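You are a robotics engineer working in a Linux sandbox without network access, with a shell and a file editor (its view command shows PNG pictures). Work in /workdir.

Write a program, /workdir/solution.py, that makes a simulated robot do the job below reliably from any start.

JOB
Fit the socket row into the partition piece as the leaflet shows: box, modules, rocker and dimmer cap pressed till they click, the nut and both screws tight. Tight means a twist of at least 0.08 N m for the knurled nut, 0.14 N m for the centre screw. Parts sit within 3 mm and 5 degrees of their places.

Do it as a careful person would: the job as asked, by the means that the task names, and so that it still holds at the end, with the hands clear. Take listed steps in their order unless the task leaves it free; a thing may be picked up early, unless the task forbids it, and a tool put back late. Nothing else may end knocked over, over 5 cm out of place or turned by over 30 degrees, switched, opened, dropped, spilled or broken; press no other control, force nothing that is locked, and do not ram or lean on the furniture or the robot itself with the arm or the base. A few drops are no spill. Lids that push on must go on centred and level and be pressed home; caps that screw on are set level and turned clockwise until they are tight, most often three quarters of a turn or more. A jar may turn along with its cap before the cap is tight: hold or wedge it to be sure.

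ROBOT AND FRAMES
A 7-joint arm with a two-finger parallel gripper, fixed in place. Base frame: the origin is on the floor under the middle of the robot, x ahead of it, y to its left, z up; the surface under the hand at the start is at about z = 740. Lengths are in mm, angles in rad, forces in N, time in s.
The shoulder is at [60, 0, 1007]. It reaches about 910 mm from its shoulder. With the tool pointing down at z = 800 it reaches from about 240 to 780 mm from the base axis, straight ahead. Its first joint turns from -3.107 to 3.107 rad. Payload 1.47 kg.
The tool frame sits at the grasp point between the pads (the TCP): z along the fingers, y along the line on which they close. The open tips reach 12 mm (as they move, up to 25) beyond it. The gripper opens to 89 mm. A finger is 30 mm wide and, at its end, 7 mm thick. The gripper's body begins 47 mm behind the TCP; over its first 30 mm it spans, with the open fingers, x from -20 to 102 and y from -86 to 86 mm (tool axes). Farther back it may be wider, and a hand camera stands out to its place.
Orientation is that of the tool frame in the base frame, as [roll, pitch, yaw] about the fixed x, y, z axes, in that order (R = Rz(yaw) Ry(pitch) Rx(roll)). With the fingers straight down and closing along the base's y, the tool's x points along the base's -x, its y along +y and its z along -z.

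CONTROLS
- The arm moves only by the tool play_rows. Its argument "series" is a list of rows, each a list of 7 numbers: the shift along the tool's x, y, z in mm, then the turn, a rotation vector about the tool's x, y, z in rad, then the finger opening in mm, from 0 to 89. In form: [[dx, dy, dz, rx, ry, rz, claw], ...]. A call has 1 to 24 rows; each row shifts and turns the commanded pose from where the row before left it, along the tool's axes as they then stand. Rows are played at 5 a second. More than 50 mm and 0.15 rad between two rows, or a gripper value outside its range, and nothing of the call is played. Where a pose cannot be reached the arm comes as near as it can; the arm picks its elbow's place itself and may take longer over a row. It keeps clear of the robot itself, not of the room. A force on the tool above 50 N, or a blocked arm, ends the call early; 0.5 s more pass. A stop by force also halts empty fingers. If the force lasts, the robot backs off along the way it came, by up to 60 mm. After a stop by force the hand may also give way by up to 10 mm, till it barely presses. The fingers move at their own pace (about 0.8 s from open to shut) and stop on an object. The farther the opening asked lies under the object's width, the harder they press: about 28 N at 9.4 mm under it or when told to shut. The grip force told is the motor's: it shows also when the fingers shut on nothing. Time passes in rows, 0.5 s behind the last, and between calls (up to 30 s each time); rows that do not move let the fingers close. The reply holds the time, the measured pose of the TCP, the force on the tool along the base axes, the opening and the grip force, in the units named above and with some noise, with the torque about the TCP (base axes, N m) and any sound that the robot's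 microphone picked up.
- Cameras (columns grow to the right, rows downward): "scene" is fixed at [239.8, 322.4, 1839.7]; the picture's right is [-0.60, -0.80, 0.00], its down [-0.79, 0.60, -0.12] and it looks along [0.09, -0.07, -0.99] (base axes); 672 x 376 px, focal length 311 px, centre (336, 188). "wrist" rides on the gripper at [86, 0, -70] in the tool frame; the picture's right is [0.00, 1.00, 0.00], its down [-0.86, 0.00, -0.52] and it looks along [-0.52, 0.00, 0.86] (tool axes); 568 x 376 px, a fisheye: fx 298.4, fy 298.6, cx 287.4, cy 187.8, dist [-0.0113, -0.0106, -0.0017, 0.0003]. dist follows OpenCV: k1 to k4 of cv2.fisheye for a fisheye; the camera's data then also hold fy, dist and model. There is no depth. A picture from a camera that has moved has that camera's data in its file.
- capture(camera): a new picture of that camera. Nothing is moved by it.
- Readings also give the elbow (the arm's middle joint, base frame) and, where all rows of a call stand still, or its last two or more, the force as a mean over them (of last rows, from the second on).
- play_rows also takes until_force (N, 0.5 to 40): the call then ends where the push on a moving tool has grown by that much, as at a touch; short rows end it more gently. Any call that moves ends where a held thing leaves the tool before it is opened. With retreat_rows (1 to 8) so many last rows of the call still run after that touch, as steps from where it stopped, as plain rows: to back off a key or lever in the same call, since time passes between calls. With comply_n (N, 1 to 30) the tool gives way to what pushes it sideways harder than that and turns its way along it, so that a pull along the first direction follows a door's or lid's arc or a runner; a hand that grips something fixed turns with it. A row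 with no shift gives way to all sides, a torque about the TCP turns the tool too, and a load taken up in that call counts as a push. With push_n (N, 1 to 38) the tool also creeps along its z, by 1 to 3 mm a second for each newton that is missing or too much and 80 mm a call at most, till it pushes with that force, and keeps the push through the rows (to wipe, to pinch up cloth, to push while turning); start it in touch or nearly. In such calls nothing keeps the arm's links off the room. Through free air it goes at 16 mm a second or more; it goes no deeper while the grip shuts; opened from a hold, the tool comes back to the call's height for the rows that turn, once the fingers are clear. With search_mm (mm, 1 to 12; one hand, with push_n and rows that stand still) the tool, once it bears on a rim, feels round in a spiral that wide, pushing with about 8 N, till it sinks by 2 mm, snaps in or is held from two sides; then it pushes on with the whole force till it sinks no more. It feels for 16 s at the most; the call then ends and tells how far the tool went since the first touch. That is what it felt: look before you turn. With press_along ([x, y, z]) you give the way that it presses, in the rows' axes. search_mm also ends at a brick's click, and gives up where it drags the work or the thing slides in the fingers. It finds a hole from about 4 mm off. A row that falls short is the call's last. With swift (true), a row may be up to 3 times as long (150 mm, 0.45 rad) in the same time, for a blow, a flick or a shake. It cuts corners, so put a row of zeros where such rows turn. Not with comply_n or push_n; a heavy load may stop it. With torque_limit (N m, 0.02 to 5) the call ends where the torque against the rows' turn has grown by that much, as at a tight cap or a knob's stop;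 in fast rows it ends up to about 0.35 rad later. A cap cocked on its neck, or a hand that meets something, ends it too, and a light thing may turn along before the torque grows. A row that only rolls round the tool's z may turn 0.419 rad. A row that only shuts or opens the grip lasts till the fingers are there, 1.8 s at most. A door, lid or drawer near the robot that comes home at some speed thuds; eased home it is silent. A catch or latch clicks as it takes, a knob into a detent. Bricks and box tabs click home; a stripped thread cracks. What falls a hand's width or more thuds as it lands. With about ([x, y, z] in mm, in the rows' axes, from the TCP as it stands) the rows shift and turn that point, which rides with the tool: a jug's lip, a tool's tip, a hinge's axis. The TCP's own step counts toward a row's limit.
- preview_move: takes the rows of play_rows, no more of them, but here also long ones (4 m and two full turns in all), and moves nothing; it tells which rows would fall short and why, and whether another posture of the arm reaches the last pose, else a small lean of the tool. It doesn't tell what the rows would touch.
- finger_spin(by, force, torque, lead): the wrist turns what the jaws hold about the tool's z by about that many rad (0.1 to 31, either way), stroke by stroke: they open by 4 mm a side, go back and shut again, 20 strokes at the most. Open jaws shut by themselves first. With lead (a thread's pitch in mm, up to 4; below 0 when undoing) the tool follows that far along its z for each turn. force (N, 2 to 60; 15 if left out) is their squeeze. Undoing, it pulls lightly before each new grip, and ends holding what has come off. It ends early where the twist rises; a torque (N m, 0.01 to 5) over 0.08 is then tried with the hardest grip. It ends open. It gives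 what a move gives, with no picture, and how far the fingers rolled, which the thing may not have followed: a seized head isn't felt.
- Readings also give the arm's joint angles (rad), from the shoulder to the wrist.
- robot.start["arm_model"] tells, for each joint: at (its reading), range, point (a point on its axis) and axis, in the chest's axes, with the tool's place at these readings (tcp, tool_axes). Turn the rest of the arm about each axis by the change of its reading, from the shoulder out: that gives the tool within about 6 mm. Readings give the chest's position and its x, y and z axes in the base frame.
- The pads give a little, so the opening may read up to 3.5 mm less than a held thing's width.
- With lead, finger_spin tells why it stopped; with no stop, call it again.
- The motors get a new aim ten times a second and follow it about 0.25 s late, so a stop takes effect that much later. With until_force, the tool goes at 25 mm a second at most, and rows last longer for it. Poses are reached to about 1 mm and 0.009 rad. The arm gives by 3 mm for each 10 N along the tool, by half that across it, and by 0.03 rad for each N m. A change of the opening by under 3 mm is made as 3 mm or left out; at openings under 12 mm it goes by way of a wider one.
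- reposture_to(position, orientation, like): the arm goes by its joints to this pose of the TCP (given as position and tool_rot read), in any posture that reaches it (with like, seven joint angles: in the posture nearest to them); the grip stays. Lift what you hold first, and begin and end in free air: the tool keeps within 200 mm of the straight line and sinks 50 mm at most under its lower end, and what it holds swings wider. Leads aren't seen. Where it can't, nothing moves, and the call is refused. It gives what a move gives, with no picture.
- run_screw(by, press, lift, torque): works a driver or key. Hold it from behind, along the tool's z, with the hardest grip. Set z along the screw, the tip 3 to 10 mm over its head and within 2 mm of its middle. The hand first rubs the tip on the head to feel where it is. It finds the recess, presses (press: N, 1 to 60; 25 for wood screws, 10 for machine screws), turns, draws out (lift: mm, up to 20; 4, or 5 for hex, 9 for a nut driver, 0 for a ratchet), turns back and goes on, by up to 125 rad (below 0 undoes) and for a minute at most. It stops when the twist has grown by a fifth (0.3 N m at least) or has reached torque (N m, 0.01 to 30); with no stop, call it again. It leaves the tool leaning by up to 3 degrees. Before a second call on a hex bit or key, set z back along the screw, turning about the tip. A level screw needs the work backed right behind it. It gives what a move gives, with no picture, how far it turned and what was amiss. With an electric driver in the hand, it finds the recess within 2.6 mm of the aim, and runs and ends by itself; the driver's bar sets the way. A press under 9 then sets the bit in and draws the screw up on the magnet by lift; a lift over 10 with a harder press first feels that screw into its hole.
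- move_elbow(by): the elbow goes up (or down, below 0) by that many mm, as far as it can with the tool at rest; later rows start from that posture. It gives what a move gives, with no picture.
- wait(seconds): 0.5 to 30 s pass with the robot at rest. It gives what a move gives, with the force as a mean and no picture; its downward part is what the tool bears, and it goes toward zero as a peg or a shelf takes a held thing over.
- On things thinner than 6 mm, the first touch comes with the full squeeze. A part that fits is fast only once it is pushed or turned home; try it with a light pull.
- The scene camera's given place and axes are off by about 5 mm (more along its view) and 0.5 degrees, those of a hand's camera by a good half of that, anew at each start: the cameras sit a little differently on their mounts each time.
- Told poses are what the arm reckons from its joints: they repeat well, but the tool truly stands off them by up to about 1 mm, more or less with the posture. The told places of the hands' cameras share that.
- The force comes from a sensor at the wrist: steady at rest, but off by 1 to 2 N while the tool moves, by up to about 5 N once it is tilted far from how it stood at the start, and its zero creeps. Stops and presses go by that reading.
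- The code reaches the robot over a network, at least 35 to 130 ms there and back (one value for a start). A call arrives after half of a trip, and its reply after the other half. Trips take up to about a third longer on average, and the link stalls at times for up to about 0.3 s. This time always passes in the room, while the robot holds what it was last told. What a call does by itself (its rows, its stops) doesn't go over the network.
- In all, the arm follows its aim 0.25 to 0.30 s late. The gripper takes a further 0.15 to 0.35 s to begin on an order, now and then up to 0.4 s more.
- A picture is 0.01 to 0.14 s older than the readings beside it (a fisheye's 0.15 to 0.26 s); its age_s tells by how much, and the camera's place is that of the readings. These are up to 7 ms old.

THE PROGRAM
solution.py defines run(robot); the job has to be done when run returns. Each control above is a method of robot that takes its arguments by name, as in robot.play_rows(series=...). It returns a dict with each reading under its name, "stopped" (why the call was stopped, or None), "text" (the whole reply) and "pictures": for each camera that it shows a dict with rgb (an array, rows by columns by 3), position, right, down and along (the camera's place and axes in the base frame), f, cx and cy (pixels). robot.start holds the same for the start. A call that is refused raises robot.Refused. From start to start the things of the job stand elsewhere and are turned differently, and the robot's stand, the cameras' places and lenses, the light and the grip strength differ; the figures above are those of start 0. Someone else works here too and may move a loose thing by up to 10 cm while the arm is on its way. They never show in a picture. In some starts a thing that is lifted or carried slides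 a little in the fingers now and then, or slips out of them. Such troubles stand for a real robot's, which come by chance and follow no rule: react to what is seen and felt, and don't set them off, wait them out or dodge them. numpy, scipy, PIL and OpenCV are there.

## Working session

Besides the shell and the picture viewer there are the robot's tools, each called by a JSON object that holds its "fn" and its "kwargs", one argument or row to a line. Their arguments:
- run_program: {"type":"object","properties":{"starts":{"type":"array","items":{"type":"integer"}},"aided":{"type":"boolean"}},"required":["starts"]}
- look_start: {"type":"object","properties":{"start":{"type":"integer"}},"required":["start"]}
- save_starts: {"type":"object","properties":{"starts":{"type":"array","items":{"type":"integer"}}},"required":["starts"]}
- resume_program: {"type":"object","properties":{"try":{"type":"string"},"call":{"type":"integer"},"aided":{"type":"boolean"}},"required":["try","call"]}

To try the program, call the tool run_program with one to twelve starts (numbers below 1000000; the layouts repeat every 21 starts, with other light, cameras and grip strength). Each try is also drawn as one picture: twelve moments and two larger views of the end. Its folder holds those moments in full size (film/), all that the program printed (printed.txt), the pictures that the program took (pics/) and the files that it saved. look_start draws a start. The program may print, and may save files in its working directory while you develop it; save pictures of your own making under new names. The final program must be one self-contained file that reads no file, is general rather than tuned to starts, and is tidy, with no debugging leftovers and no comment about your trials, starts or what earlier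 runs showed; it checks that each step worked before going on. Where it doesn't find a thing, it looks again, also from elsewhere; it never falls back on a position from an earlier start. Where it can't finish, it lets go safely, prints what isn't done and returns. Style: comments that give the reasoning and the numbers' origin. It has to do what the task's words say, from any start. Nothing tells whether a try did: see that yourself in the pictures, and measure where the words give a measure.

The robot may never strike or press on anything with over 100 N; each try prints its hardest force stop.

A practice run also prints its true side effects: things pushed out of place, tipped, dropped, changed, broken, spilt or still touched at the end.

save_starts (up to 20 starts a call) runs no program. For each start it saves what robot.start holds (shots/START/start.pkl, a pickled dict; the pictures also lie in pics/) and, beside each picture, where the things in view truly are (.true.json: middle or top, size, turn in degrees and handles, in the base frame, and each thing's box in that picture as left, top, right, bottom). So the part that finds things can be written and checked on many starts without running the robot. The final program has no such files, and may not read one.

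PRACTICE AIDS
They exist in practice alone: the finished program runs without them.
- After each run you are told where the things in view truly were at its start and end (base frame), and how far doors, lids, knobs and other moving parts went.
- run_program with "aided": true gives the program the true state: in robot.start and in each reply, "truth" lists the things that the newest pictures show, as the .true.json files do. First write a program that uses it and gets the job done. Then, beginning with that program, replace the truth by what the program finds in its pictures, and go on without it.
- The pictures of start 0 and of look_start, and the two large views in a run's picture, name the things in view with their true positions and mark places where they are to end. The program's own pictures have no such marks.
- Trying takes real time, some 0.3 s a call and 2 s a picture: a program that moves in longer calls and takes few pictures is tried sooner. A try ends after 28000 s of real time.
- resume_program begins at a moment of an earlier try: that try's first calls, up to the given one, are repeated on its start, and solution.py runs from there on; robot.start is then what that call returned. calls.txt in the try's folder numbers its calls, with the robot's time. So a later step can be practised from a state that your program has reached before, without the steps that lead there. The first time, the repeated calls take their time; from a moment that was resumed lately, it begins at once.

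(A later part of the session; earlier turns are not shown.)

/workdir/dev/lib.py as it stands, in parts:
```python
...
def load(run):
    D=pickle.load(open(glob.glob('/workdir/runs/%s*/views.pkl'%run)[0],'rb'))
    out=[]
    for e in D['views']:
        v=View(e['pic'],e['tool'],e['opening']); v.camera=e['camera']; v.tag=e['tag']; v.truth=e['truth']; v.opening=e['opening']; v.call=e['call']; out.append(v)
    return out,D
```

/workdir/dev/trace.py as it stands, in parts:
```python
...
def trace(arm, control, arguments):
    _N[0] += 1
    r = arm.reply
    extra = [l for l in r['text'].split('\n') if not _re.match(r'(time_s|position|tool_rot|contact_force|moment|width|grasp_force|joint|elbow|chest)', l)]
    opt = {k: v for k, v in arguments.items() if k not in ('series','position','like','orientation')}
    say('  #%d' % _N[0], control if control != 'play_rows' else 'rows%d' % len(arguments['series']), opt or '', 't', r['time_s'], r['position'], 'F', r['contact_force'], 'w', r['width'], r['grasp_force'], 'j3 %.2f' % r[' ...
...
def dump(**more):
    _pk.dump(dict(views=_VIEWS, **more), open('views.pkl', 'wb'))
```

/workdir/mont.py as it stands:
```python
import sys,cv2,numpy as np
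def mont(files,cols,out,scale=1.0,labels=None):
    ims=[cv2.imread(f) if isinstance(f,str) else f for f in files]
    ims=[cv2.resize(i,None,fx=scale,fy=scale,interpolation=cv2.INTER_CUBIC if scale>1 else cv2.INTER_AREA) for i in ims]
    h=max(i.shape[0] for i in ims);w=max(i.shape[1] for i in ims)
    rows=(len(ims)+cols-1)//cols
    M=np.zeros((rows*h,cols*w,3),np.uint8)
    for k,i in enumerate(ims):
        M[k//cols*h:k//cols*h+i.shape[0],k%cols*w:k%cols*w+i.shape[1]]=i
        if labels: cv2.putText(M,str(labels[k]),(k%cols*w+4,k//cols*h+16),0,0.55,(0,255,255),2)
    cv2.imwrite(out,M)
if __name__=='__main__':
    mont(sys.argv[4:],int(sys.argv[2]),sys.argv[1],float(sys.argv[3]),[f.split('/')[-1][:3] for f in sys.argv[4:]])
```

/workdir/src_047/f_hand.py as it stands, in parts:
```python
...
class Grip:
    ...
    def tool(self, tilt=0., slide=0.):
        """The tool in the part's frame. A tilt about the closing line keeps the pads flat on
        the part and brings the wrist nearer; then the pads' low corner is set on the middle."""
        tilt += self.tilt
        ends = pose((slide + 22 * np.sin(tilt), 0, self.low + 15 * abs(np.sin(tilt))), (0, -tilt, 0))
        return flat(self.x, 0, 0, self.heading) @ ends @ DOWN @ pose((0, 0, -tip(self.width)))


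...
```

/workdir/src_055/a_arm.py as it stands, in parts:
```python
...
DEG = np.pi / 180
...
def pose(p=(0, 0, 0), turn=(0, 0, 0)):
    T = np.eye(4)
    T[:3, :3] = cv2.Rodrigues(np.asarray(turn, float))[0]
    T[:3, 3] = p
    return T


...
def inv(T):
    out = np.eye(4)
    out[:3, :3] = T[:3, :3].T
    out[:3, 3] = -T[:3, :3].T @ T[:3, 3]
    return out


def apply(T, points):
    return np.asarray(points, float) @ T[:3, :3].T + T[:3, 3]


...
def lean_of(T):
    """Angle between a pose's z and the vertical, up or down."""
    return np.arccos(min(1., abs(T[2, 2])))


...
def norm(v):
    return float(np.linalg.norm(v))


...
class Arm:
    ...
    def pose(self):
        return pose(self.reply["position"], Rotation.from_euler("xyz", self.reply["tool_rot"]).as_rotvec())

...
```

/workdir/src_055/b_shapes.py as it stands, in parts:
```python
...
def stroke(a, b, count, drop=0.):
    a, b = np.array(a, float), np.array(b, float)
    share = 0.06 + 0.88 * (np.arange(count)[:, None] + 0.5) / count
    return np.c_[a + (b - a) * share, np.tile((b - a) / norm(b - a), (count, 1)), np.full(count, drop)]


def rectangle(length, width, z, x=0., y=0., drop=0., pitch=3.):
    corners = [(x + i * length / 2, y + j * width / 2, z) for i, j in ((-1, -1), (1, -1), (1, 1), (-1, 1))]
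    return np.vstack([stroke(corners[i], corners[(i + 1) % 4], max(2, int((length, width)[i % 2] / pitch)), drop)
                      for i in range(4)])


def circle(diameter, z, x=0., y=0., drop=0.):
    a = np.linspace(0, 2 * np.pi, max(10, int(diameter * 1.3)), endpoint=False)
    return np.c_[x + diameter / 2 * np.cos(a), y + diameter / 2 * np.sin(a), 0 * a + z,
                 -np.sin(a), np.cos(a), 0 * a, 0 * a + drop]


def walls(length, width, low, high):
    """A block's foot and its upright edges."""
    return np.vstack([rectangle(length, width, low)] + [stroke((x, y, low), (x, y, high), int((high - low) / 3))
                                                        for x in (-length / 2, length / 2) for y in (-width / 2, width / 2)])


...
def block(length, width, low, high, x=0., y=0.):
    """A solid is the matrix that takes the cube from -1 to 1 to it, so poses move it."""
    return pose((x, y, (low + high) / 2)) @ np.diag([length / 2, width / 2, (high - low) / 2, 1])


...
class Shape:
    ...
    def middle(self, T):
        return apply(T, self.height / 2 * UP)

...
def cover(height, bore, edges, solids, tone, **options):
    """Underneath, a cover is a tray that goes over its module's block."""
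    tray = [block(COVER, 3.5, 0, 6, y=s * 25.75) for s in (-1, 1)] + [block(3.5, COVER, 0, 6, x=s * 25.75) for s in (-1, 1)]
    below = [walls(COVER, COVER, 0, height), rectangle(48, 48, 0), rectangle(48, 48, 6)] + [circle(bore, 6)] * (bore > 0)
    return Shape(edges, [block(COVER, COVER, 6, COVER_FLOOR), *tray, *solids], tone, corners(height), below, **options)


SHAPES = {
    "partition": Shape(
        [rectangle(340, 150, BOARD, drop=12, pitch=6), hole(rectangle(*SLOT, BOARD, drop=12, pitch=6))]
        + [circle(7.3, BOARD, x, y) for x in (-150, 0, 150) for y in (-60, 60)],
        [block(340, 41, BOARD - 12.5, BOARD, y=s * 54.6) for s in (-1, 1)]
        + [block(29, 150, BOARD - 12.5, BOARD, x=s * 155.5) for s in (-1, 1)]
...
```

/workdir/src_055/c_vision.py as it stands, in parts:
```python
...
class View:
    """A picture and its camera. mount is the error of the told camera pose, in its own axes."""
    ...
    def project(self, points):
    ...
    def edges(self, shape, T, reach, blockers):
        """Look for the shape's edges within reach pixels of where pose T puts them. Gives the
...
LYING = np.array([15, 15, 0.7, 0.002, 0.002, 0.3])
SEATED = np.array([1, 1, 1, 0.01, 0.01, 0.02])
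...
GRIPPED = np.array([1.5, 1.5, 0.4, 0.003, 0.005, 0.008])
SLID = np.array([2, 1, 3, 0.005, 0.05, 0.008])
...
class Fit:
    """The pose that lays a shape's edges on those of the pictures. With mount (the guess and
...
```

View /workdir/v/a.png

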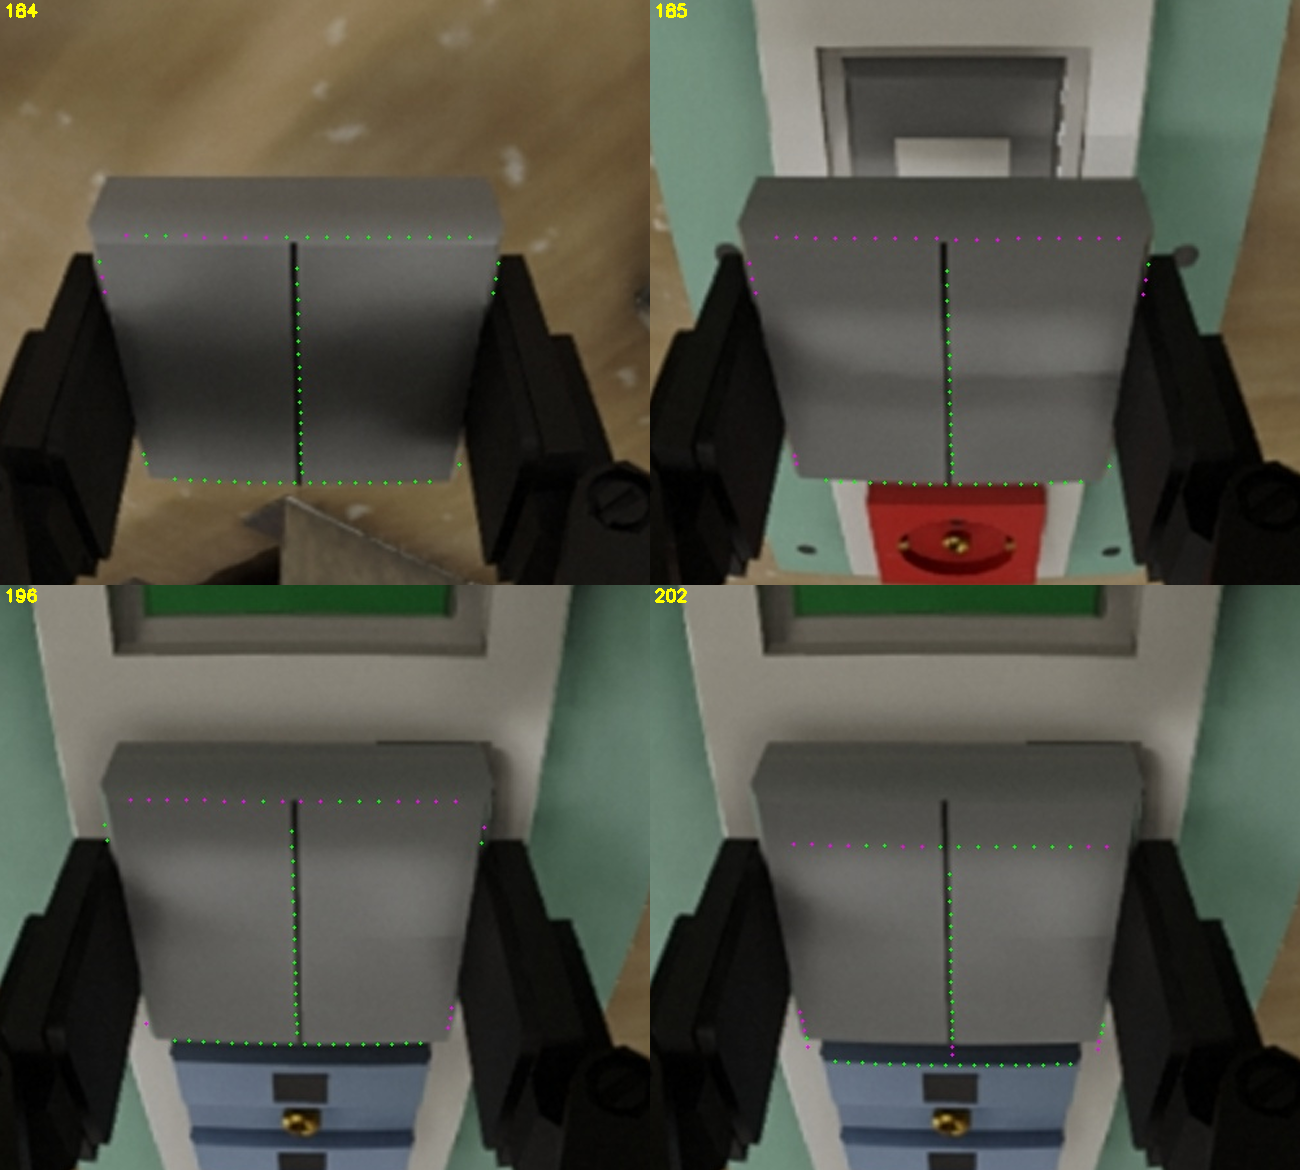

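```bash
cd /workdir && ls dev; cat dev/lib.py | head -40; python3 - <<'EOF'
import pickle
d=pickle.load(open('runs/053_start68/views.pkl','rb'))
v=[x for x in d['views'] if x['tag']=='cap'][1]
print(v.keys()); print([t for t in v['truth'] if 'cap' in t['name']])
EOF
```

```text
aid.py
ba.py
base.py
c1.py
c10.py
c11.py
c12.py
c13.py
c14.py
c15.py
c16.py
c17.py
c18.py
c19.py
c2.py
c20.py
c21.py
c22.py
c23.py
c24.py
c25.py
c26.py
c27.py
c28.py
c29.py
c3.py
c30.py
c31.py
c32.py
c4.py
c5.py
c6.py
c7.py
c8.py
c9.py
cache
cal0.pkl
cal1.pkl
cal10.pkl
cal11.pkl
cal12.pkl
cal13.pkl
cal14.pkl
cal15.pkl
cal16.pkl
cal17.pkl
cal18.pkl
cal19.pkl
cal2.pkl
cal3.pkl
cal4.pkl
cal5.pkl
cal6.pkl
cal7.pkl
cal8.pkl
cal9.pkl
cases
cs.py
d1.py
d2.py
d3.py
ed.py
fixed_045_start43.pkl
fixed_045_start44.pkl
fixed_045_start45.pkl
fixed_045_start50.pkl
fixed_046_start46.pkl
fixed_046_start51.pkl
fixed_046_start52.pkl
fixed_047_start42.pkl
fixed_047_start44.pkl
fixed_047_start48.pkl
h2.py
holds.py
known0.pkl
known1.pkl
known10.pkl
known11.pkl
known12.pkl
known13.pkl
known14.pkl
known15.pkl
known16.pkl
known17.pkl
known18.pkl
known19.pkl
known2.pkl
known3.pkl
known4.pkl
known5.pkl
known6.pkl
known7.pkl
known8.pkl
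known9.pkl
lands.py
lastv.py
lib.py
m1.py
m2.py
m3.py
m4.py
m5.py
m6.py
m7.py
m8.py
m9.py
meas.py
mk.py
mkcases.py
mkdrops.py
mount10.pkl
o1.txt
o2.txt
part.pkl
plan.py
q1.py
q2.py
q2.sh
r1.py
r2.py
r3.py
r4.py
r5.py
r6.py
rec.sh
s1.py
st.py
sum18.py
sv.py
t1.py
t10.py
t10a.py
t11.py
t12.py
t13.py
t2.py
t3.py
t4.py
t5.py
t6.py
t7.py
t8.py
t9.py
trace.py
truth.pkl
two.sh
vis.py
why.sh
worlds.pkl
import sys,glob,pickle,os
os.chdir('/workdir')
for _f in sorted(glob.glob('/workdir/src/[a-y]_*.py'))+['/workdir/dev/trace.py']: exec(compile(open(_f).read(),_f,'exec'))
_DRAW[0]=False
sys.path.insert(0,'/workdir')
from mont import mont
def load(run):
    D=pickle.load(open(glob.glob('/workdir/runs/%s*/views.pkl'%run)[0],'rb'))
    out=[]
    for e in D['views']:
        v=View(e['pic'],e['tool'],e['opening']); v.camera=e['camera']; v.tag=e['tag']; v.truth=e['truth']; v.opening=e['opening']; v.call=e['call']; out.append(v)
    return out,D
dict_keys(['pic', 'tool', 'opening', 'camera', 'tag', 'call', 'truth'])
[{'name': 'dimmer cap', 'centre': [478.0, 52.0, 842.0], 'size': [36.0, 36.0, 22.0], 'yaw': -108.0, 'tilt': 0, 'foot_top_z': [831.0, 853.0]}]
```

```bash
cd /workdir && cat > dev/ih.py <<'EOF'
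# in-hand fits on recorded pictures: plain edges against all edges
exec(open('/workdir/dev/lib.py').read())
import re
def cases(run):
    views,_=load(run); L=open(glob.glob('/workdir/runs/%s*/trace.txt'%run)[0],errors='ignore').read().split('\n')
    for i,l in enumerate(L):
        m=re.match(r'  #\d+ capture (\d+) (.*)',l)
        if m and m.group(2) in SHAPES and m.group(2)!='screw':
            f=re.match(r"   fit \d+ \['(.*)'\] \[(.*?)\] \[(.*?)\]",L[i+1])
            if f and f.group(1)==m.group(2):
                yield int(m.group(1)),m.group(2),views[int(m.group(1))],pose(np.array(f.group(2).split(),float),np.array(f.group(3).split(),float)*DEG)
if __name__=='__main__':
  out=[]
  for run in sys.argv[2:]:
    for idx,name,view,guess in cases(run):
        pads=view.tool@pose((0,0,18)); row=dict(run=run,idx=idx,name=name,guess=inv(view.tool)@guess)
        tr=[t for t in view.truth or [] if {'cavity box':'box','four-way frame':'frame','switch rocker':'rocker','knurled nut':'nut','dimmer cap':'cap'}.get(t['name'],t['name'])==name]
        row['truth']=apply(inv(view.tool),tr[0]['centre']) if tr else None
        for key,shape in (('A',SHAPES[name]),('B',SHAPES[name].tumbled)):
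            fit=Fit(shape,guess,[view],GRIPPED,4.,about=pads)
            shifts=[(0,0,s) for s in (-5,2,6,10,14)]+[(a,0,0) for a in (-8,8,-16,16)]
            others=[Fit(shape,view.tool@pose(s)@inv(view.tool)@guess,[view],SLID,6.,about=pads) for s in shifts]
            row[key]=[(f.share,f.strength,f.count,inv(view.tool)@f.pose) for f in [fit]+others]
        out.append(row)
  pickle.dump(out,open(sys.argv[1],'wb'))
EOF
export OMP_NUM_THREADS=1; (timeout 560 python3 dev/ih.py /tmp/ih1.pkl 055_start83 055_start79 055_start80 055_start81 055_start82 055_start88 &  timeout 560 python3 dev/ih.py /tmp/ih2.pkl 053_start67 053_start68 053_start69 053_start70 053_start71 053_start72 053_start74; wait) 2>&1 | tail; ls -la /tmp/ih*.pkl
```

```text
-rw-r--r-- 1 agent agent 1372544 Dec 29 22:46 /tmp/ih1.pkl
-rw-r--r-- 1 agent agent 1619300 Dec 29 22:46 /tmp/ih2.pkl
```

```bash
cd /workdir && cat > dev/ih2.py <<'EOF'
import pickle,numpy as np,collections,sys
np.set_printoptions(precision=2,suppress=True,linewidth=200)
R=sum((pickle.load(open(f,'rb')) for f in sys.argv[1:]),[])
by=collections.defaultdict(list)
for r in R: by[r['name']].append(r)
for n,rs in by.items():
    print(n,len(rs))
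    for k in 'AB':
        sh=np.array([r[k][0][0] for r in rs]); st=np.array([r[k][0][1] for r in rs])
        mar=[]
        for r in rs:
            f=r[k][0]
            far=[o[1]-f[1] for o in r[k][1:] if np.linalg.norm((o[3]-f[3])[:3,3])>3]
            mar.append(max(far,default=-1))
        d=np.array([(r[k][0][3]-r['guess'])[:3,3] for r in rs])
        print('  ',k,'share pct',np.percentile(sh,[0,5,25,50]),'str',np.percentile(st,[0,5,25,50]),'false margin',np.percentile(mar,[50,90,97,100]),'d',np.median(d,0),d.std(0))
EOF
python3 dev/ih2.py /tmp/ih1.pkl /tmp/ih2.pkl
```

```text
cap 54
   A share pct [0.34 0.9  0.99 1.  ] str [0.19 0.64 0.74 0.77] false margin [-0.34 -0.29 -0.07  0.58] d [ 0.01 -0.   -0.02] [0.07 0.01 0.07]
   B share pct [0.34 0.89 0.99 1.  ] str [0.19 0.62 0.74 0.77] false margin [-0.33 -0.28 -0.07  0.58] d [ 0.01 -0.   -0.02] [0.08 0.01 0.07]
box 39
   A share pct [0.33 0.43 0.9  0.94] str [0.24 0.31 0.64 0.68] false margin [-0.28 -0.18  0.29  0.41] d [ 0. -0. -0.] [0.04 0.02 0.05]
   B share pct [0.35 0.44 0.88 0.92] str [0.24 0.31 0.61 0.68] false margin [-0.19 -0.11  0.35  0.37] d [-0.62 -0.04  0.22] [0.56 0.21 0.21]
power module 31
   A share pct [0.32 0.65 0.77 0.8 ] str [0.2  0.46 0.53 0.56] false margin [-0.31 -0.03 -0.    0.09] d [-0.01 -0.    0.02] [0.18 0.05 0.11]
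   B share pct [0.33 0.63 0.8  0.84] str [0.19 0.44 0.55 0.58] false margin [-0.34 -0.24 -0.02  0.41] d [-0.07  0.    0.02] [0.22 0.08 0.12]
data module 32
   A share pct [0.23 0.54 0.78 0.82] str [0.13 0.37 0.51 0.55] false margin [-0.3  -0.08  0.26  0.38] d [-0.03  0.01  0.02] [0.11 0.03 0.09]
   B share pct [0.25 0.59 0.84 0.87] str [0.14 0.4  0.56 0.6 ] false margin [-0.36 -0.26  0.39  0.42] d [ 0.02  0.01 -0.01] [0.18 0.03 0.11]
switch module 29
   A share pct [0.69 0.71 0.74 0.81] str [0.42 0.43 0.47 0.52] false margin [-0.18 -0.1  -0.05 -0.03] d [-0.04  0.    0.02] [0.1  0.02 0.06]
   B share pct [0.74 0.78 0.81 0.88] str [0.47 0.48 0.54 0.56] false margin [-0.26 -0.18 -0.16 -0.14] d [-0.04 -0.01 -0.01] [0.13 0.02 0.05]
dimmer module 34
   A share pct [0.26 0.69 0.76 0.8 ] str [0.2  0.39 0.51 0.53] false margin [-0.22 -0.16 -0.08  0.3 ] d [-0.02 -0.    0.02] [0.15 0.05 0.11]
   B share pct [0.3  0.75 0.82 0.85] str [0.2  0.47 0.53 0.57] false margin [-0.29 -0.15 -0.12  0.31] d [ 0.04 -0.   -0.02] [0.2  0.05 0.13]
frame 67
   A share pct [0.34 0.77 0.83 0.88] str [0.24 0.59 0.66 0.69] false margin [-0.18 -0.15 -0.13  0.22] d [-0.  0. -0.] [0.11 0.05 0.37]
   B share pct [0.45 0.69 0.75 0.78] str [0.27 0.51 0.57 0.6 ] false margin [-0.17 -0.13 -0.12  0.18] d [-0.    0.   -0.01] [0.18 0.05 0.37]
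socket cover 51
   A share pct [0.8  0.84 0.9  0.96] str [0.5  0.52 0.59 0.62] false margin [-0.35 -0.28 -0.26 -0.25] d [ 0.03 -0.   -0.02] [0.06 0.01 0.05]
   B share pct [0.85 0.88 0.91 0.96] str [0.55 0.58 0.61 0.64] false margin [-0.39 -0.31 -0.27 -0.24] d [-0.1 -0.   0.1] [0.11 0.01 0.08]
data cover 56
   A share pct [0.81 0.82 0.87 0.91] str [0.59 0.61 0.65 0.68] false margin [-0.4  -0.34 -0.31 -0.27] d [ 0.01 -0.    0.02] [0.14 0.01 0.13]
   B share pct [0.78 0.84 0.91 0.96] str [0.56 0.6  0.65 0.7 ] false margin [-0.44 -0.33 -0.29 -0.25] d [ 0.12  0.   -0.04] [0.29 0.02 0.24]
driver 60
   A share pct [0.22 0.69 1.   1.  ] str [0.16 0.46 0.67 0.69] false margin [-0.15 -0.13  0.29  0.51] d [-0.07  0.01  0.04] [0.27 0.15 0.33]
   B share pct [0.25 0.73 1.   1.  ] str [0.17 0.49 0.67 0.69] false margin [-0.21 -0.05  0.27  0.51] d [-0.07  0.01  0.04] [0.27 0.15 0.33]
rocker 99
   A share pct [0.44 0.56 0.75 0.82] str [0.22 0.39 0.52 0.57] false margin [-0.16  0.05  0.17  0.24] d [-0.01 -0.   -0.  ] [0.29 0.13 0.15]
   B share pct [0.3  0.54 0.73 0.82] str [0.16 0.29 0.46 0.56] false margin [-0.2   0.07  0.21  0.29] d [0.   0.01 0.  ] [0.69 0.21 0.36]
dimmer cover 54
   A share pct [0.64 0.76 0.91 0.96] str [0.45 0.53 0.6  0.66] false margin [-0.33 -0.19 -0.17 -0.12] d [-0.02 -0.    0.03] [0.08 0.02 0.07]
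   B share pct [0.56 0.63 0.87 0.96] str [0.37 0.42 0.61 0.67] false margin [-0.35 -0.02 -0.01  0.01] d [-0.05 -0.    0.05] [0.18 0.03 0.12]
nut 40
   A share pct [0.69 0.77 0.8  0.84] str [0.47 0.49 0.53 0.56] false margin [-0.17 -0.11 -0.1  -0.09] d [ 0.    0.01 -0.  ] [0.04 0.02 0.04]
   B share pct [0.85 0.87 0.92 0.95] str [0.57 0.57 0.59 0.64] false margin [-0.29 -0.25 -0.23 -0.22] d [-0.2 -0.   0.1] [0.11 0.08 0.05]
```

```bash
cd /workdir && cat > /tmp/ov.py <<'EOF'
exec(open('/workdir/dev/ih.py').read().split("if __name__")[0])
def overlay(view,shape,T,box=(150,100,440,376),k=3):
    x0,y0,x1,y1=box
    im=cv2.resize(view.data['rgb'][y0:y1,x0:x1,::-1],None,fx=k,fy=k,interpolation=cv2.INTER_CUBIC)
    shown,pix,nrm,step=view.edges(shape,T,2.,())
    P=view.project(apply(T,shape.edges[shown,:3]))
    for q,p,n,f in zip(P,pix,nrm,step):
        ok=f>4 and abs((q-p)@n)<0.8
        cv2.circle(im,tuple(int(v) for v in (q-(x0,y0)+.5)*k),1,(0,255,0) if ok else (255,0,255),-1)
    return im
if __name__=='__main__':
  ims=[]
  for run,ids in (('055_start83',(0,2)),('053_start68',(0,2))):
    cs=[c for c in cases(run) if c[1]=='rocker']
    for i in ids:
        idx,name,view,guess=cs[i]; ims.append(overlay(view,SHAPES[name].tumbled,guess,(190,160,400,345)))
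  mont(ims,2,'v/a.png')
EOF
python3 /tmp/ov.py
```

```text
(no output)
```

View /workdir/v/a.png

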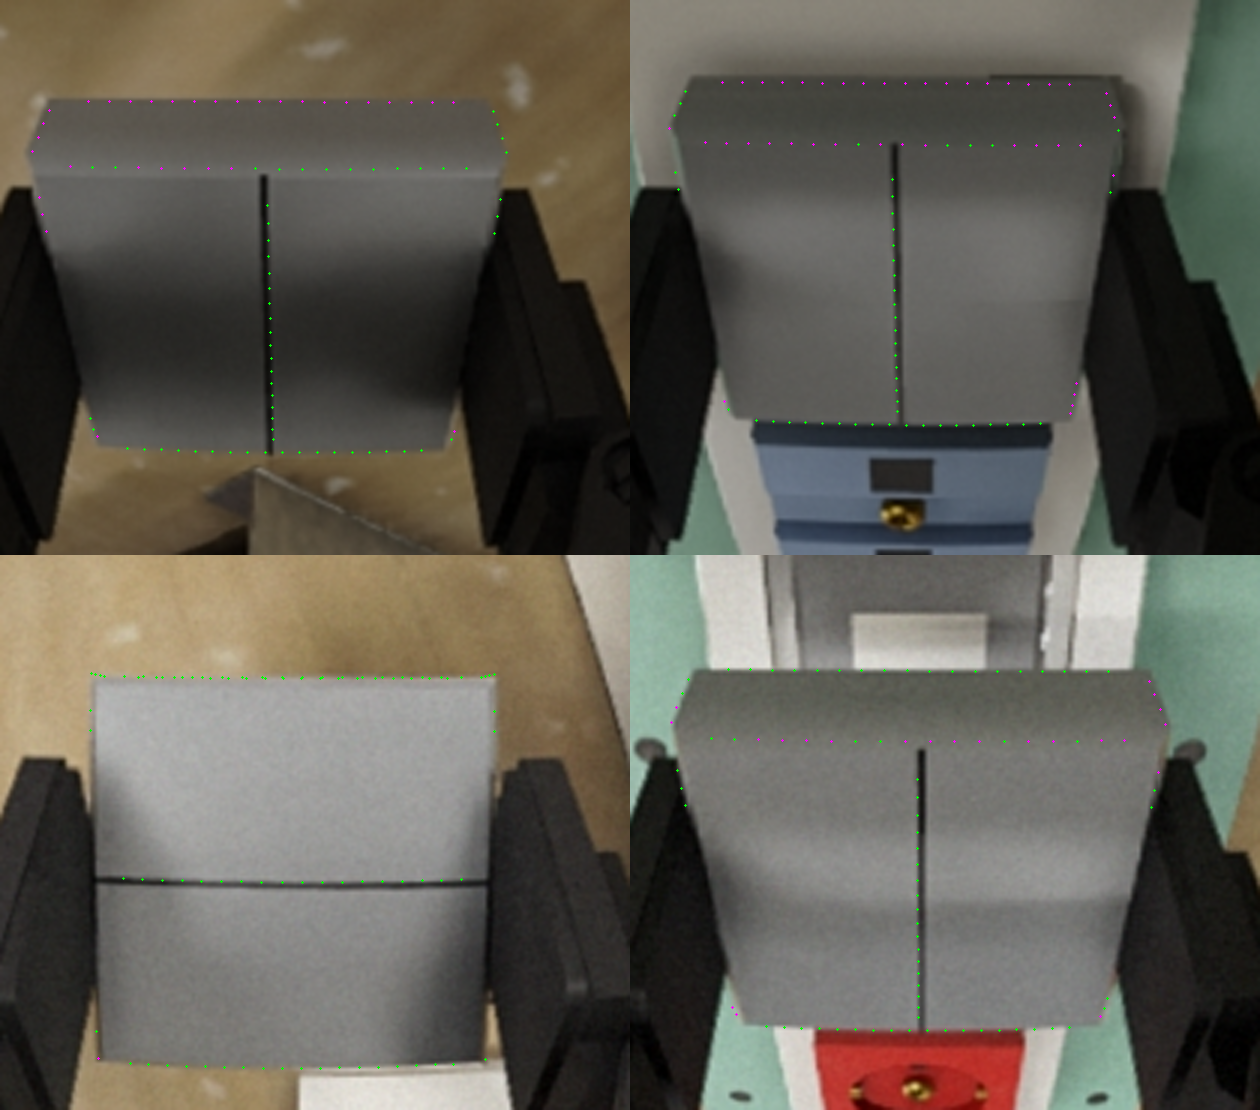

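```bash
cd /workdir && cat > dev/rk.py <<'EOF'
exec(open('/workdir/dev/ih.py').read().split("if __name__")[0])
def rocker(top=54,z=13.2,foot=55,ridge=0.55):
    return cover(13.2,0,[rectangle(top,top,z,drop=-13),walls(foot,foot,0,11)]+[stroke((-26,y,14),(26,y,14),12) for y in (-ridge,ridge)],[block(54,54,6,13.2)],(-0.13,0.29,0.1),slack=1.2)
def allcases(run):
    views,_=load(run); L=open(glob.glob('/workdir/runs/%s*/trace.txt'%run)[0],errors='ignore').read().split('\n')
    for i,l in enumerate(L):
        m=re.match(r'  #\d+ capture (\d+) (.*)',l)
        if m:
            f=re.match(r"   fit \d+ \['rocker'\] \[(.*?)\] \[(.*?)\] share (\S+)",L[i+1])
            if f:
                kind='hand' if m.group(2)=='rocker' else 'seat' if L[i+2].startswith('rocker off') else 'bench'
                v=views[int(m.group(1))]
                yield dict(run=run,idx=int(m.group(1)),kind=kind,pic=v.data,tool=v.tool,opening=v.opening,camera=v.camera,truth=[t for t in v.truth or [] if 'rocker' in t['name']],T=pose(np.array(f.group(1).split(),float),np.array(f.group(2).split(),float)*DEG),share=float(f.group(3)))
if __name__=='__main__':
    out=[]
    for f in sorted(glob.glob('/workdir/runs/05[35]_*/views.pkl')):
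        out+=list(allcases(f.split('/')[3]))
    pickle.dump(out,open('/workdir/dev/rk.pkl','wb')); print(len(out))
EOF
python3 dev/rk.py; cat > /tmp/rk2.py <<'EOF'
exec(open('/workdir/dev/rk.py').read().split("if __name__")[0])
C=pickle.load(open('dev/rk.pkl','rb'))
for c in C: v=c['v']=View(c['pic'],c['tool'],c['opening']); v.camera=c['camera']
def test(shape,label):
    print(label)
    for kind in('hand','bench','seat'):
        cs=[c for c in C if c['kind']==kind and not (c['run']=='055_start83' and c['idx']>110)]
        res=[]
        for c in cs:
            v=c['v']
            blk=c['T']@pose((-35.5*np.sign(1),0,-7))@SHAPES['frame'].solids if kind=='seat' else ()
            f=Fit(shape,c['T'],[v],GRIPPED,4.,about=v.tool@pose((0,0,18))) if kind=='hand' else Fit(shape,c['T'],[v],LYING if kind=='bench' else SEATED,5.,blk)
            res.append((f.share,f.strength,f.count,*((inv(v.tool)@f.pose)-(inv(v.tool)@c['T']))[:3,3]))
        res=np.array(res); print('  ',kind,len(cs),'share',np.percentile(res[:,0],[0,5,25,50]),'str',np.percentile(res[:,1],[0,5,25,50]),'n',res[:,2].min(),'d',np.median(res[:,3:],0),res[:,3:].std(0))
if __name__=='__main__':
  test(SHAPES['rocker'],'old')
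  for kw in (dict(),dict(top=54.4),dict(top=54,z=13.5),dict(top=53.6,z=13.4),dict(foot=54.6),dict(foot=55.4)): test(rocker(**kw),kw)
EOF
python3 /tmp/rk2.py
```

```text
239Traceback (most recent call last):
  File "/tmp/rk2.py", line 1, in <module>
    exec(open('/workdir/dev/rk.py').read().split("if __name__")[0])
    ~~~~^^^^^^^^^^^^^^^^^^^^^^^^^^^^^^^^^^^^^^^^^^^^^^^^^^^^^^^^^^^
  File "<string>", line 1
    exec(open('/workdir/dev/ih.py').read().split("
                                                 ^
SyntaxError: unterminated string literal (detected at line 1)
```

```bash
cd /workdir && sed -i '1s/.*/exec(open("\/workdir\/dev\/rk.py").read().split("\\nif __name__")[0])/' /tmp/rk2.py && python3 /tmp/rk2.py
```

```text
old
   hand 133 share [0.44 0.68 0.77 0.87] str [0.22 0.45 0.54 0.61] n 58.0 d [ 0.   -0.   -0.01] [0.27 0.11 0.16]
   bench 45 share [0.6  0.74 0.93 0.98] str [0.41 0.51 0.62 0.66] n 72.0 d [-0.15 -0.    0.23] [0.22 0.12 0.42]
   seat 24 share [0.   0.8  0.85 0.97] str [0.   0.54 0.58 0.65] n 0.0 d [ 0.17  0.   -0.29] [0.4  0.06 0.59]
{}
   hand 133 share [0.29 0.65 0.86 0.96] str [0.16 0.45 0.63 0.7 ] n 53.0 d [ 0.2   0.08 -0.16] [1.   0.33 0.5 ]
   bench 45 share [0.56 0.71 0.95 0.97] str [0.39 0.49 0.59 0.63] n 67.0 d [-0.07 -0.02  0.25] [0.82 0.28 0.47]
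   seat 24 share [0.   0.85 0.95 0.99] str [0.   0.61 0.65 0.68] n 0.0 d [ 0.12  0.   -0.18] [0.41 0.15 0.51]
{'top': 54.4}
   hand 133 share [0.3  0.64 0.88 0.95] str [0.17 0.43 0.6  0.71] n 51.0 d [ 0.24  0.13 -0.04] [0.99 0.37 0.48]
   bench 45 share [0.56 0.68 0.93 0.95] str [0.38 0.48 0.59 0.62] n 78.0 d [-0.07 -0.02  0.4 ] [0.83 0.3  0.46]
   seat 24 share [0.   0.86 0.96 0.99] str [0.   0.62 0.65 0.68] n 0.0 d [0.08 0.01 0.19] [0.49 0.23 0.75]
{'top': 54, 'z': 13.5}
   hand 133 share [0.34 0.65 0.88 0.96] str [0.17 0.43 0.62 0.7 ] n 54.0 d [ 0.27  0.08 -0.03] [0.99 0.34 0.47]
   bench 45 share [0.57 0.71 0.94 0.97] str [0.38 0.48 0.59 0.63] n 67.0 d [-0.09 -0.03  0.37] [0.81 0.29 0.45]
   seat 24 share [0.   0.86 0.95 0.99] str [0.   0.61 0.65 0.68] n 0.0 d [ 0.3   0.01 -0.11] [0.41 0.17 0.58]
{'top': 53.6, 'z': 13.4}
   hand 133 share [0.31 0.65 0.88 0.95] str [0.19 0.44 0.62 0.7 ] n 53.0 d [ 0.27  0.06 -0.19] [0.98 0.34 0.48]
   bench 45 share [0.55 0.7  0.96 0.98] str [0.42 0.5  0.59 0.64] n 65.0 d [ 0.01 -0.03 -0.01] [0.78 0.28 0.45]
   seat 24 share [0.   0.87 0.95 0.99] str [0.   0.6  0.64 0.68] n 0.0 d [ 0.42 -0.   -0.55] [0.36 0.12 0.41]
{'foot': 54.6}
   hand 133 share [0.25 0.65 0.85 0.95] str [0.12 0.45 0.62 0.68] n 50.0 d [ 0.17  0.07 -0.15] [0.96 0.34 0.48]
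   bench 45 share [0.56 0.71 0.94 0.96] str [0.4  0.5  0.59 0.63] n 64.0 d [ 0.24 -0.01  0.05] [0.81 0.28 0.51]
   seat 24 share [0.   0.86 0.94 0.98] str [0.   0.61 0.65 0.68] n 0.0 d [ 0.13 -0.   -0.31] [0.43 0.15 0.54]
{'foot': 55.4}
   hand 133 share [0.31 0.64 0.9  0.96] str [0.18 0.44 0.62 0.71] n 69.0 d [ 0.    0.09 -0.06] [1.02 0.33 0.49]
   bench 45 share [0.56 0.71 0.94 0.97] str [0.39 0.48 0.59 0.63] n 68.0 d [-0.2  -0.02  0.34] [0.79 0.27 0.45]
   seat 24 share [0.   0.83 0.96 0.98] str [0.   0.6  0.65 0.68] n 0.0 d [ 0.12  0.01 -0.12] [0.42 0.15 0.52]
```

```bash
cd /workdir && cat > /tmp/rk3.py <<'EOF'
exec(open('/tmp/rk2.py').read().split("\nif __name__")[0])
exec(open('/tmp/ov.py').read().split("\n",1)[1].split("\nif __name__")[0])
shape=rocker(); ims=[];lab=[]
for c in C:
    if c['run']=='055_start83' and c['idx']>110: continue
    v=c['v']; kind=c['kind']
    blk=c['T']@pose((-35.5,0,-7))@SHAPES['frame'].solids if kind=='seat' else ()
    f=Fit(shape,c['T'],[v],GRIPPED,4.,about=v.tool@pose((0,0,18))) if kind=='hand' else Fit(shape,c['T'],[v],LYING if kind=='bench' else SEATED,5.,blk)
    d=((inv(v.tool)@f.pose)-(inv(v.tool)@c['T']))[:3,3]
    if f.share<0.75 or norm(d)>1.5:
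        print(len(ims),c['run'],c['idx'],kind,'old %.2f new %.2f'%(c['share'],f.share),d,'tilt %.0f'%(lean_of(c['T'])/DEG))
        u,w=v.project(shape.middle(f.pose)).astype(int); u=np.clip(u,105,460); w=np.clip(w,95,280)
        ims.append(overlay(v,shape,f.pose,(u-105,w-95,u+105,w+95),2)); lab.append(len(ims)-1)
mont(ims[:24],6,'v/a.png',0.7,lab)
EOF
python3 /tmp/rk3.py
```

```text
0 053_start67 87 hand old 0.97 new 1.00 [-2.1   0.41  0.78] tilt 0
1 053_start67 88 hand old 0.80 new 0.96 [-2.2   0.38  1.08] tilt 0
2 053_start67 93 hand old 0.73 new 0.67 [ 0.74 -0.06 -0.34] tilt 0
3 053_start69 36 bench old 0.98 new 0.70 [-0.27  0.4   0.4 ] tilt 0
4 053_start70 88 hand old 0.92 new 0.99 [ 1.28  0.44 -0.76] tilt 0
5 053_start70 89 hand old 0.97 new 0.97 [ 1.25  0.46 -0.75] tilt 0
6 053_start70 91 seat old 0.99 new 0.96 [ 1.05 -0.41 -1.19] tilt 1
7 053_start71 105 bench old 0.86 new 0.85 [ 1.73 -0.2  -0.16] tilt 0
8 053_start71 106 hand old 1.00 new 0.97 [ 1.47  0.15 -0.51] tilt 0
9 053_start71 117 hand old 0.70 new 0.66 [-0.2  -0.06 -0.07] tilt 80
10 053_start71 132 hand old 0.70 new 0.96 [-1.44 -0.32  0.87] tilt 0
11 053_start72 94 hand old 0.73 new 0.73 [-0.82  0.05  0.39] tilt 0
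12 053_start73 75 hand old 0.98 new 0.97 [ 2.18  0.5  -1.36] tilt 0
13 053_start73 76 hand old 0.85 new 0.96 [ 2.01  0.59 -1.33] tilt 0
14 053_start73 77 hand old 0.75 new 0.88 [ 1.36  0.21 -0.84] tilt 0
15 053_start74 101 seat old 0.00 new 0.00 [0. 0. 0.] tilt 0
16 053_start74 102 bench old 0.60 new 0.56 [-2.12 -0.    0.41] tilt 0
17 053_start74 135 bench old 0.64 new 0.61 [ 2.16 -0.07 -0.13] tilt 10
18 053_start74 136 hand old 0.36 new 0.36 [ 1.1  -1.13  0.15] tilt 10
19 053_start74 137 hand old 0.40 new 0.32 [ 0.93 -0.08 -0.05] tilt 0
20 053_start74 138 hand old 0.41 new 0.29 [ 1.05 -0.    0.08] tilt 0
21 053_start74 159 hand old 0.81 new 1.00 [ 1.39 -0.55 -0.8 ] tilt 0
22 053_start74 160 hand old 0.74 new 0.73 [-0.77  0.13  0.39] tilt 0
23 053_start75 87 hand old 0.69 new 0.55 [ 0.18 -0.09 -0.06] tilt 0
24 053_start75 91 hand old 0.97 new 0.72 [ 0.38 -0.44 -0.16] tilt 0
25 053_start75 92 hand old 0.89 new 0.99 [ 1.77 -0.45 -1.  ] tilt 0
26 053_start75 93 hand old 0.98 new 0.96 [ 1.61 -0.4  -0.68] tilt 0
27 053_start76 103 hand old 0.90 new 0.61 [ 0.15  0.49 -0.11] tilt 0
28 053_start76 104 hand old 0.85 new 0.96 [ 2.    0.52 -0.85] tilt 0
29 053_start76 105 hand old 0.89 new 0.95 [ 1.55  0.49 -0.88] tilt 1
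30 053_start78 84 hand old 0.98 new 0.72 [ 0.2   0.5  -0.08] tilt 0
31 053_start78 85 hand old 0.98 new 0.95 [ 2.03  0.44 -0.7 ] tilt 0
32 053_start78 86 hand old 0.85 new 0.80 [ 1.85  0.49 -0.5 ] tilt 0
33 053_start78 87 hand old 0.98 new 0.99 [ 1.47  0.49 -0.19] tilt 0
34 055_start79 78 hand old 0.41 new 0.59 [-1.96  0.11 -0.26] tilt 0
35 055_start79 79 hand old 0.77 new 0.73 [-0.05  0.05 -0.03] tilt 20
36 055_start81 82 hand old 0.81 new 1.00 [-1.82  0.47  1.03] tilt 0
37 055_start82 101 hand old 0.71 new 0.73 [ 0.82  0.18 -0.4 ] tilt 0
38 055_start83 110 hand old 0.77 new 0.99 [ 1.38  0.49 -0.74] tilt 0
39 055_start85 87 bench old 0.97 new 0.99 [ 1.54 -0.3  -0.38] tilt 0
40 055_start85 89 hand old 0.92 new 0.97 [ 1.46  0.45 -0.84] tilt 0
41 055_start85 90 hand old 0.89 new 0.95 [ 1.25  0.48 -0.74] tilt 0
42 055_start85 92 hand old 0.85 new 0.89 [ 1.28  0.51 -0.68] tilt 0
43 055_start85 93 hand old 0.79 new 0.93 [-1.34  0.41  0.77] tilt 0
44 055_start86 84 hand old 0.95 new 0.99 [ 1.66  0.45 -0.89] tilt 0
45 055_start86 87 seat old 0.84 new 1.00 [ 0.99 -0.46 -1.57] tilt 0
46 055_start87 84 hand old 0.97 new 0.97 [ 1.36  0.5  -0.8 ] tilt 0
47 055_start87 85 hand old 1.00 new 0.99 [ 1.8   0.53 -0.95] tilt 0
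48 055_start87 90 hand old 0.85 new 0.73 [ 0.46  0.15 -0.21] tilt 0
49 055_start88 144 hand old 0.71 new 0.99 [-1.4   0.31  0.69] tilt 1
50 055_start88 145 hand old 0.74 new 0.93 [-1.37  0.2   0.65] tilt 0
51 055_start89 82 hand old 0.98 new 0.99 [ 2.02  0.39 -0.91] tilt 0
52 055_start89 83 hand old 0.95 new 0.97 [ 1.67  0.38 -0.9 ] tilt 0
53 055_start89 84 hand old 0.92 new 0.78 [ 1.61  0.41 -0.26] tilt 0
54 055_start90 36 bench old 1.00 new 0.73 [-0.4  -0.47  0.62] tilt 0
55 055_start90 37 hand old 0.82 new 0.99 [ 1.18  0.52 -0.84] tilt 0
56 055_start90 38 hand old 0.84 new 0.64 [ 0.5   0.51 -0.37] tilt 0
```

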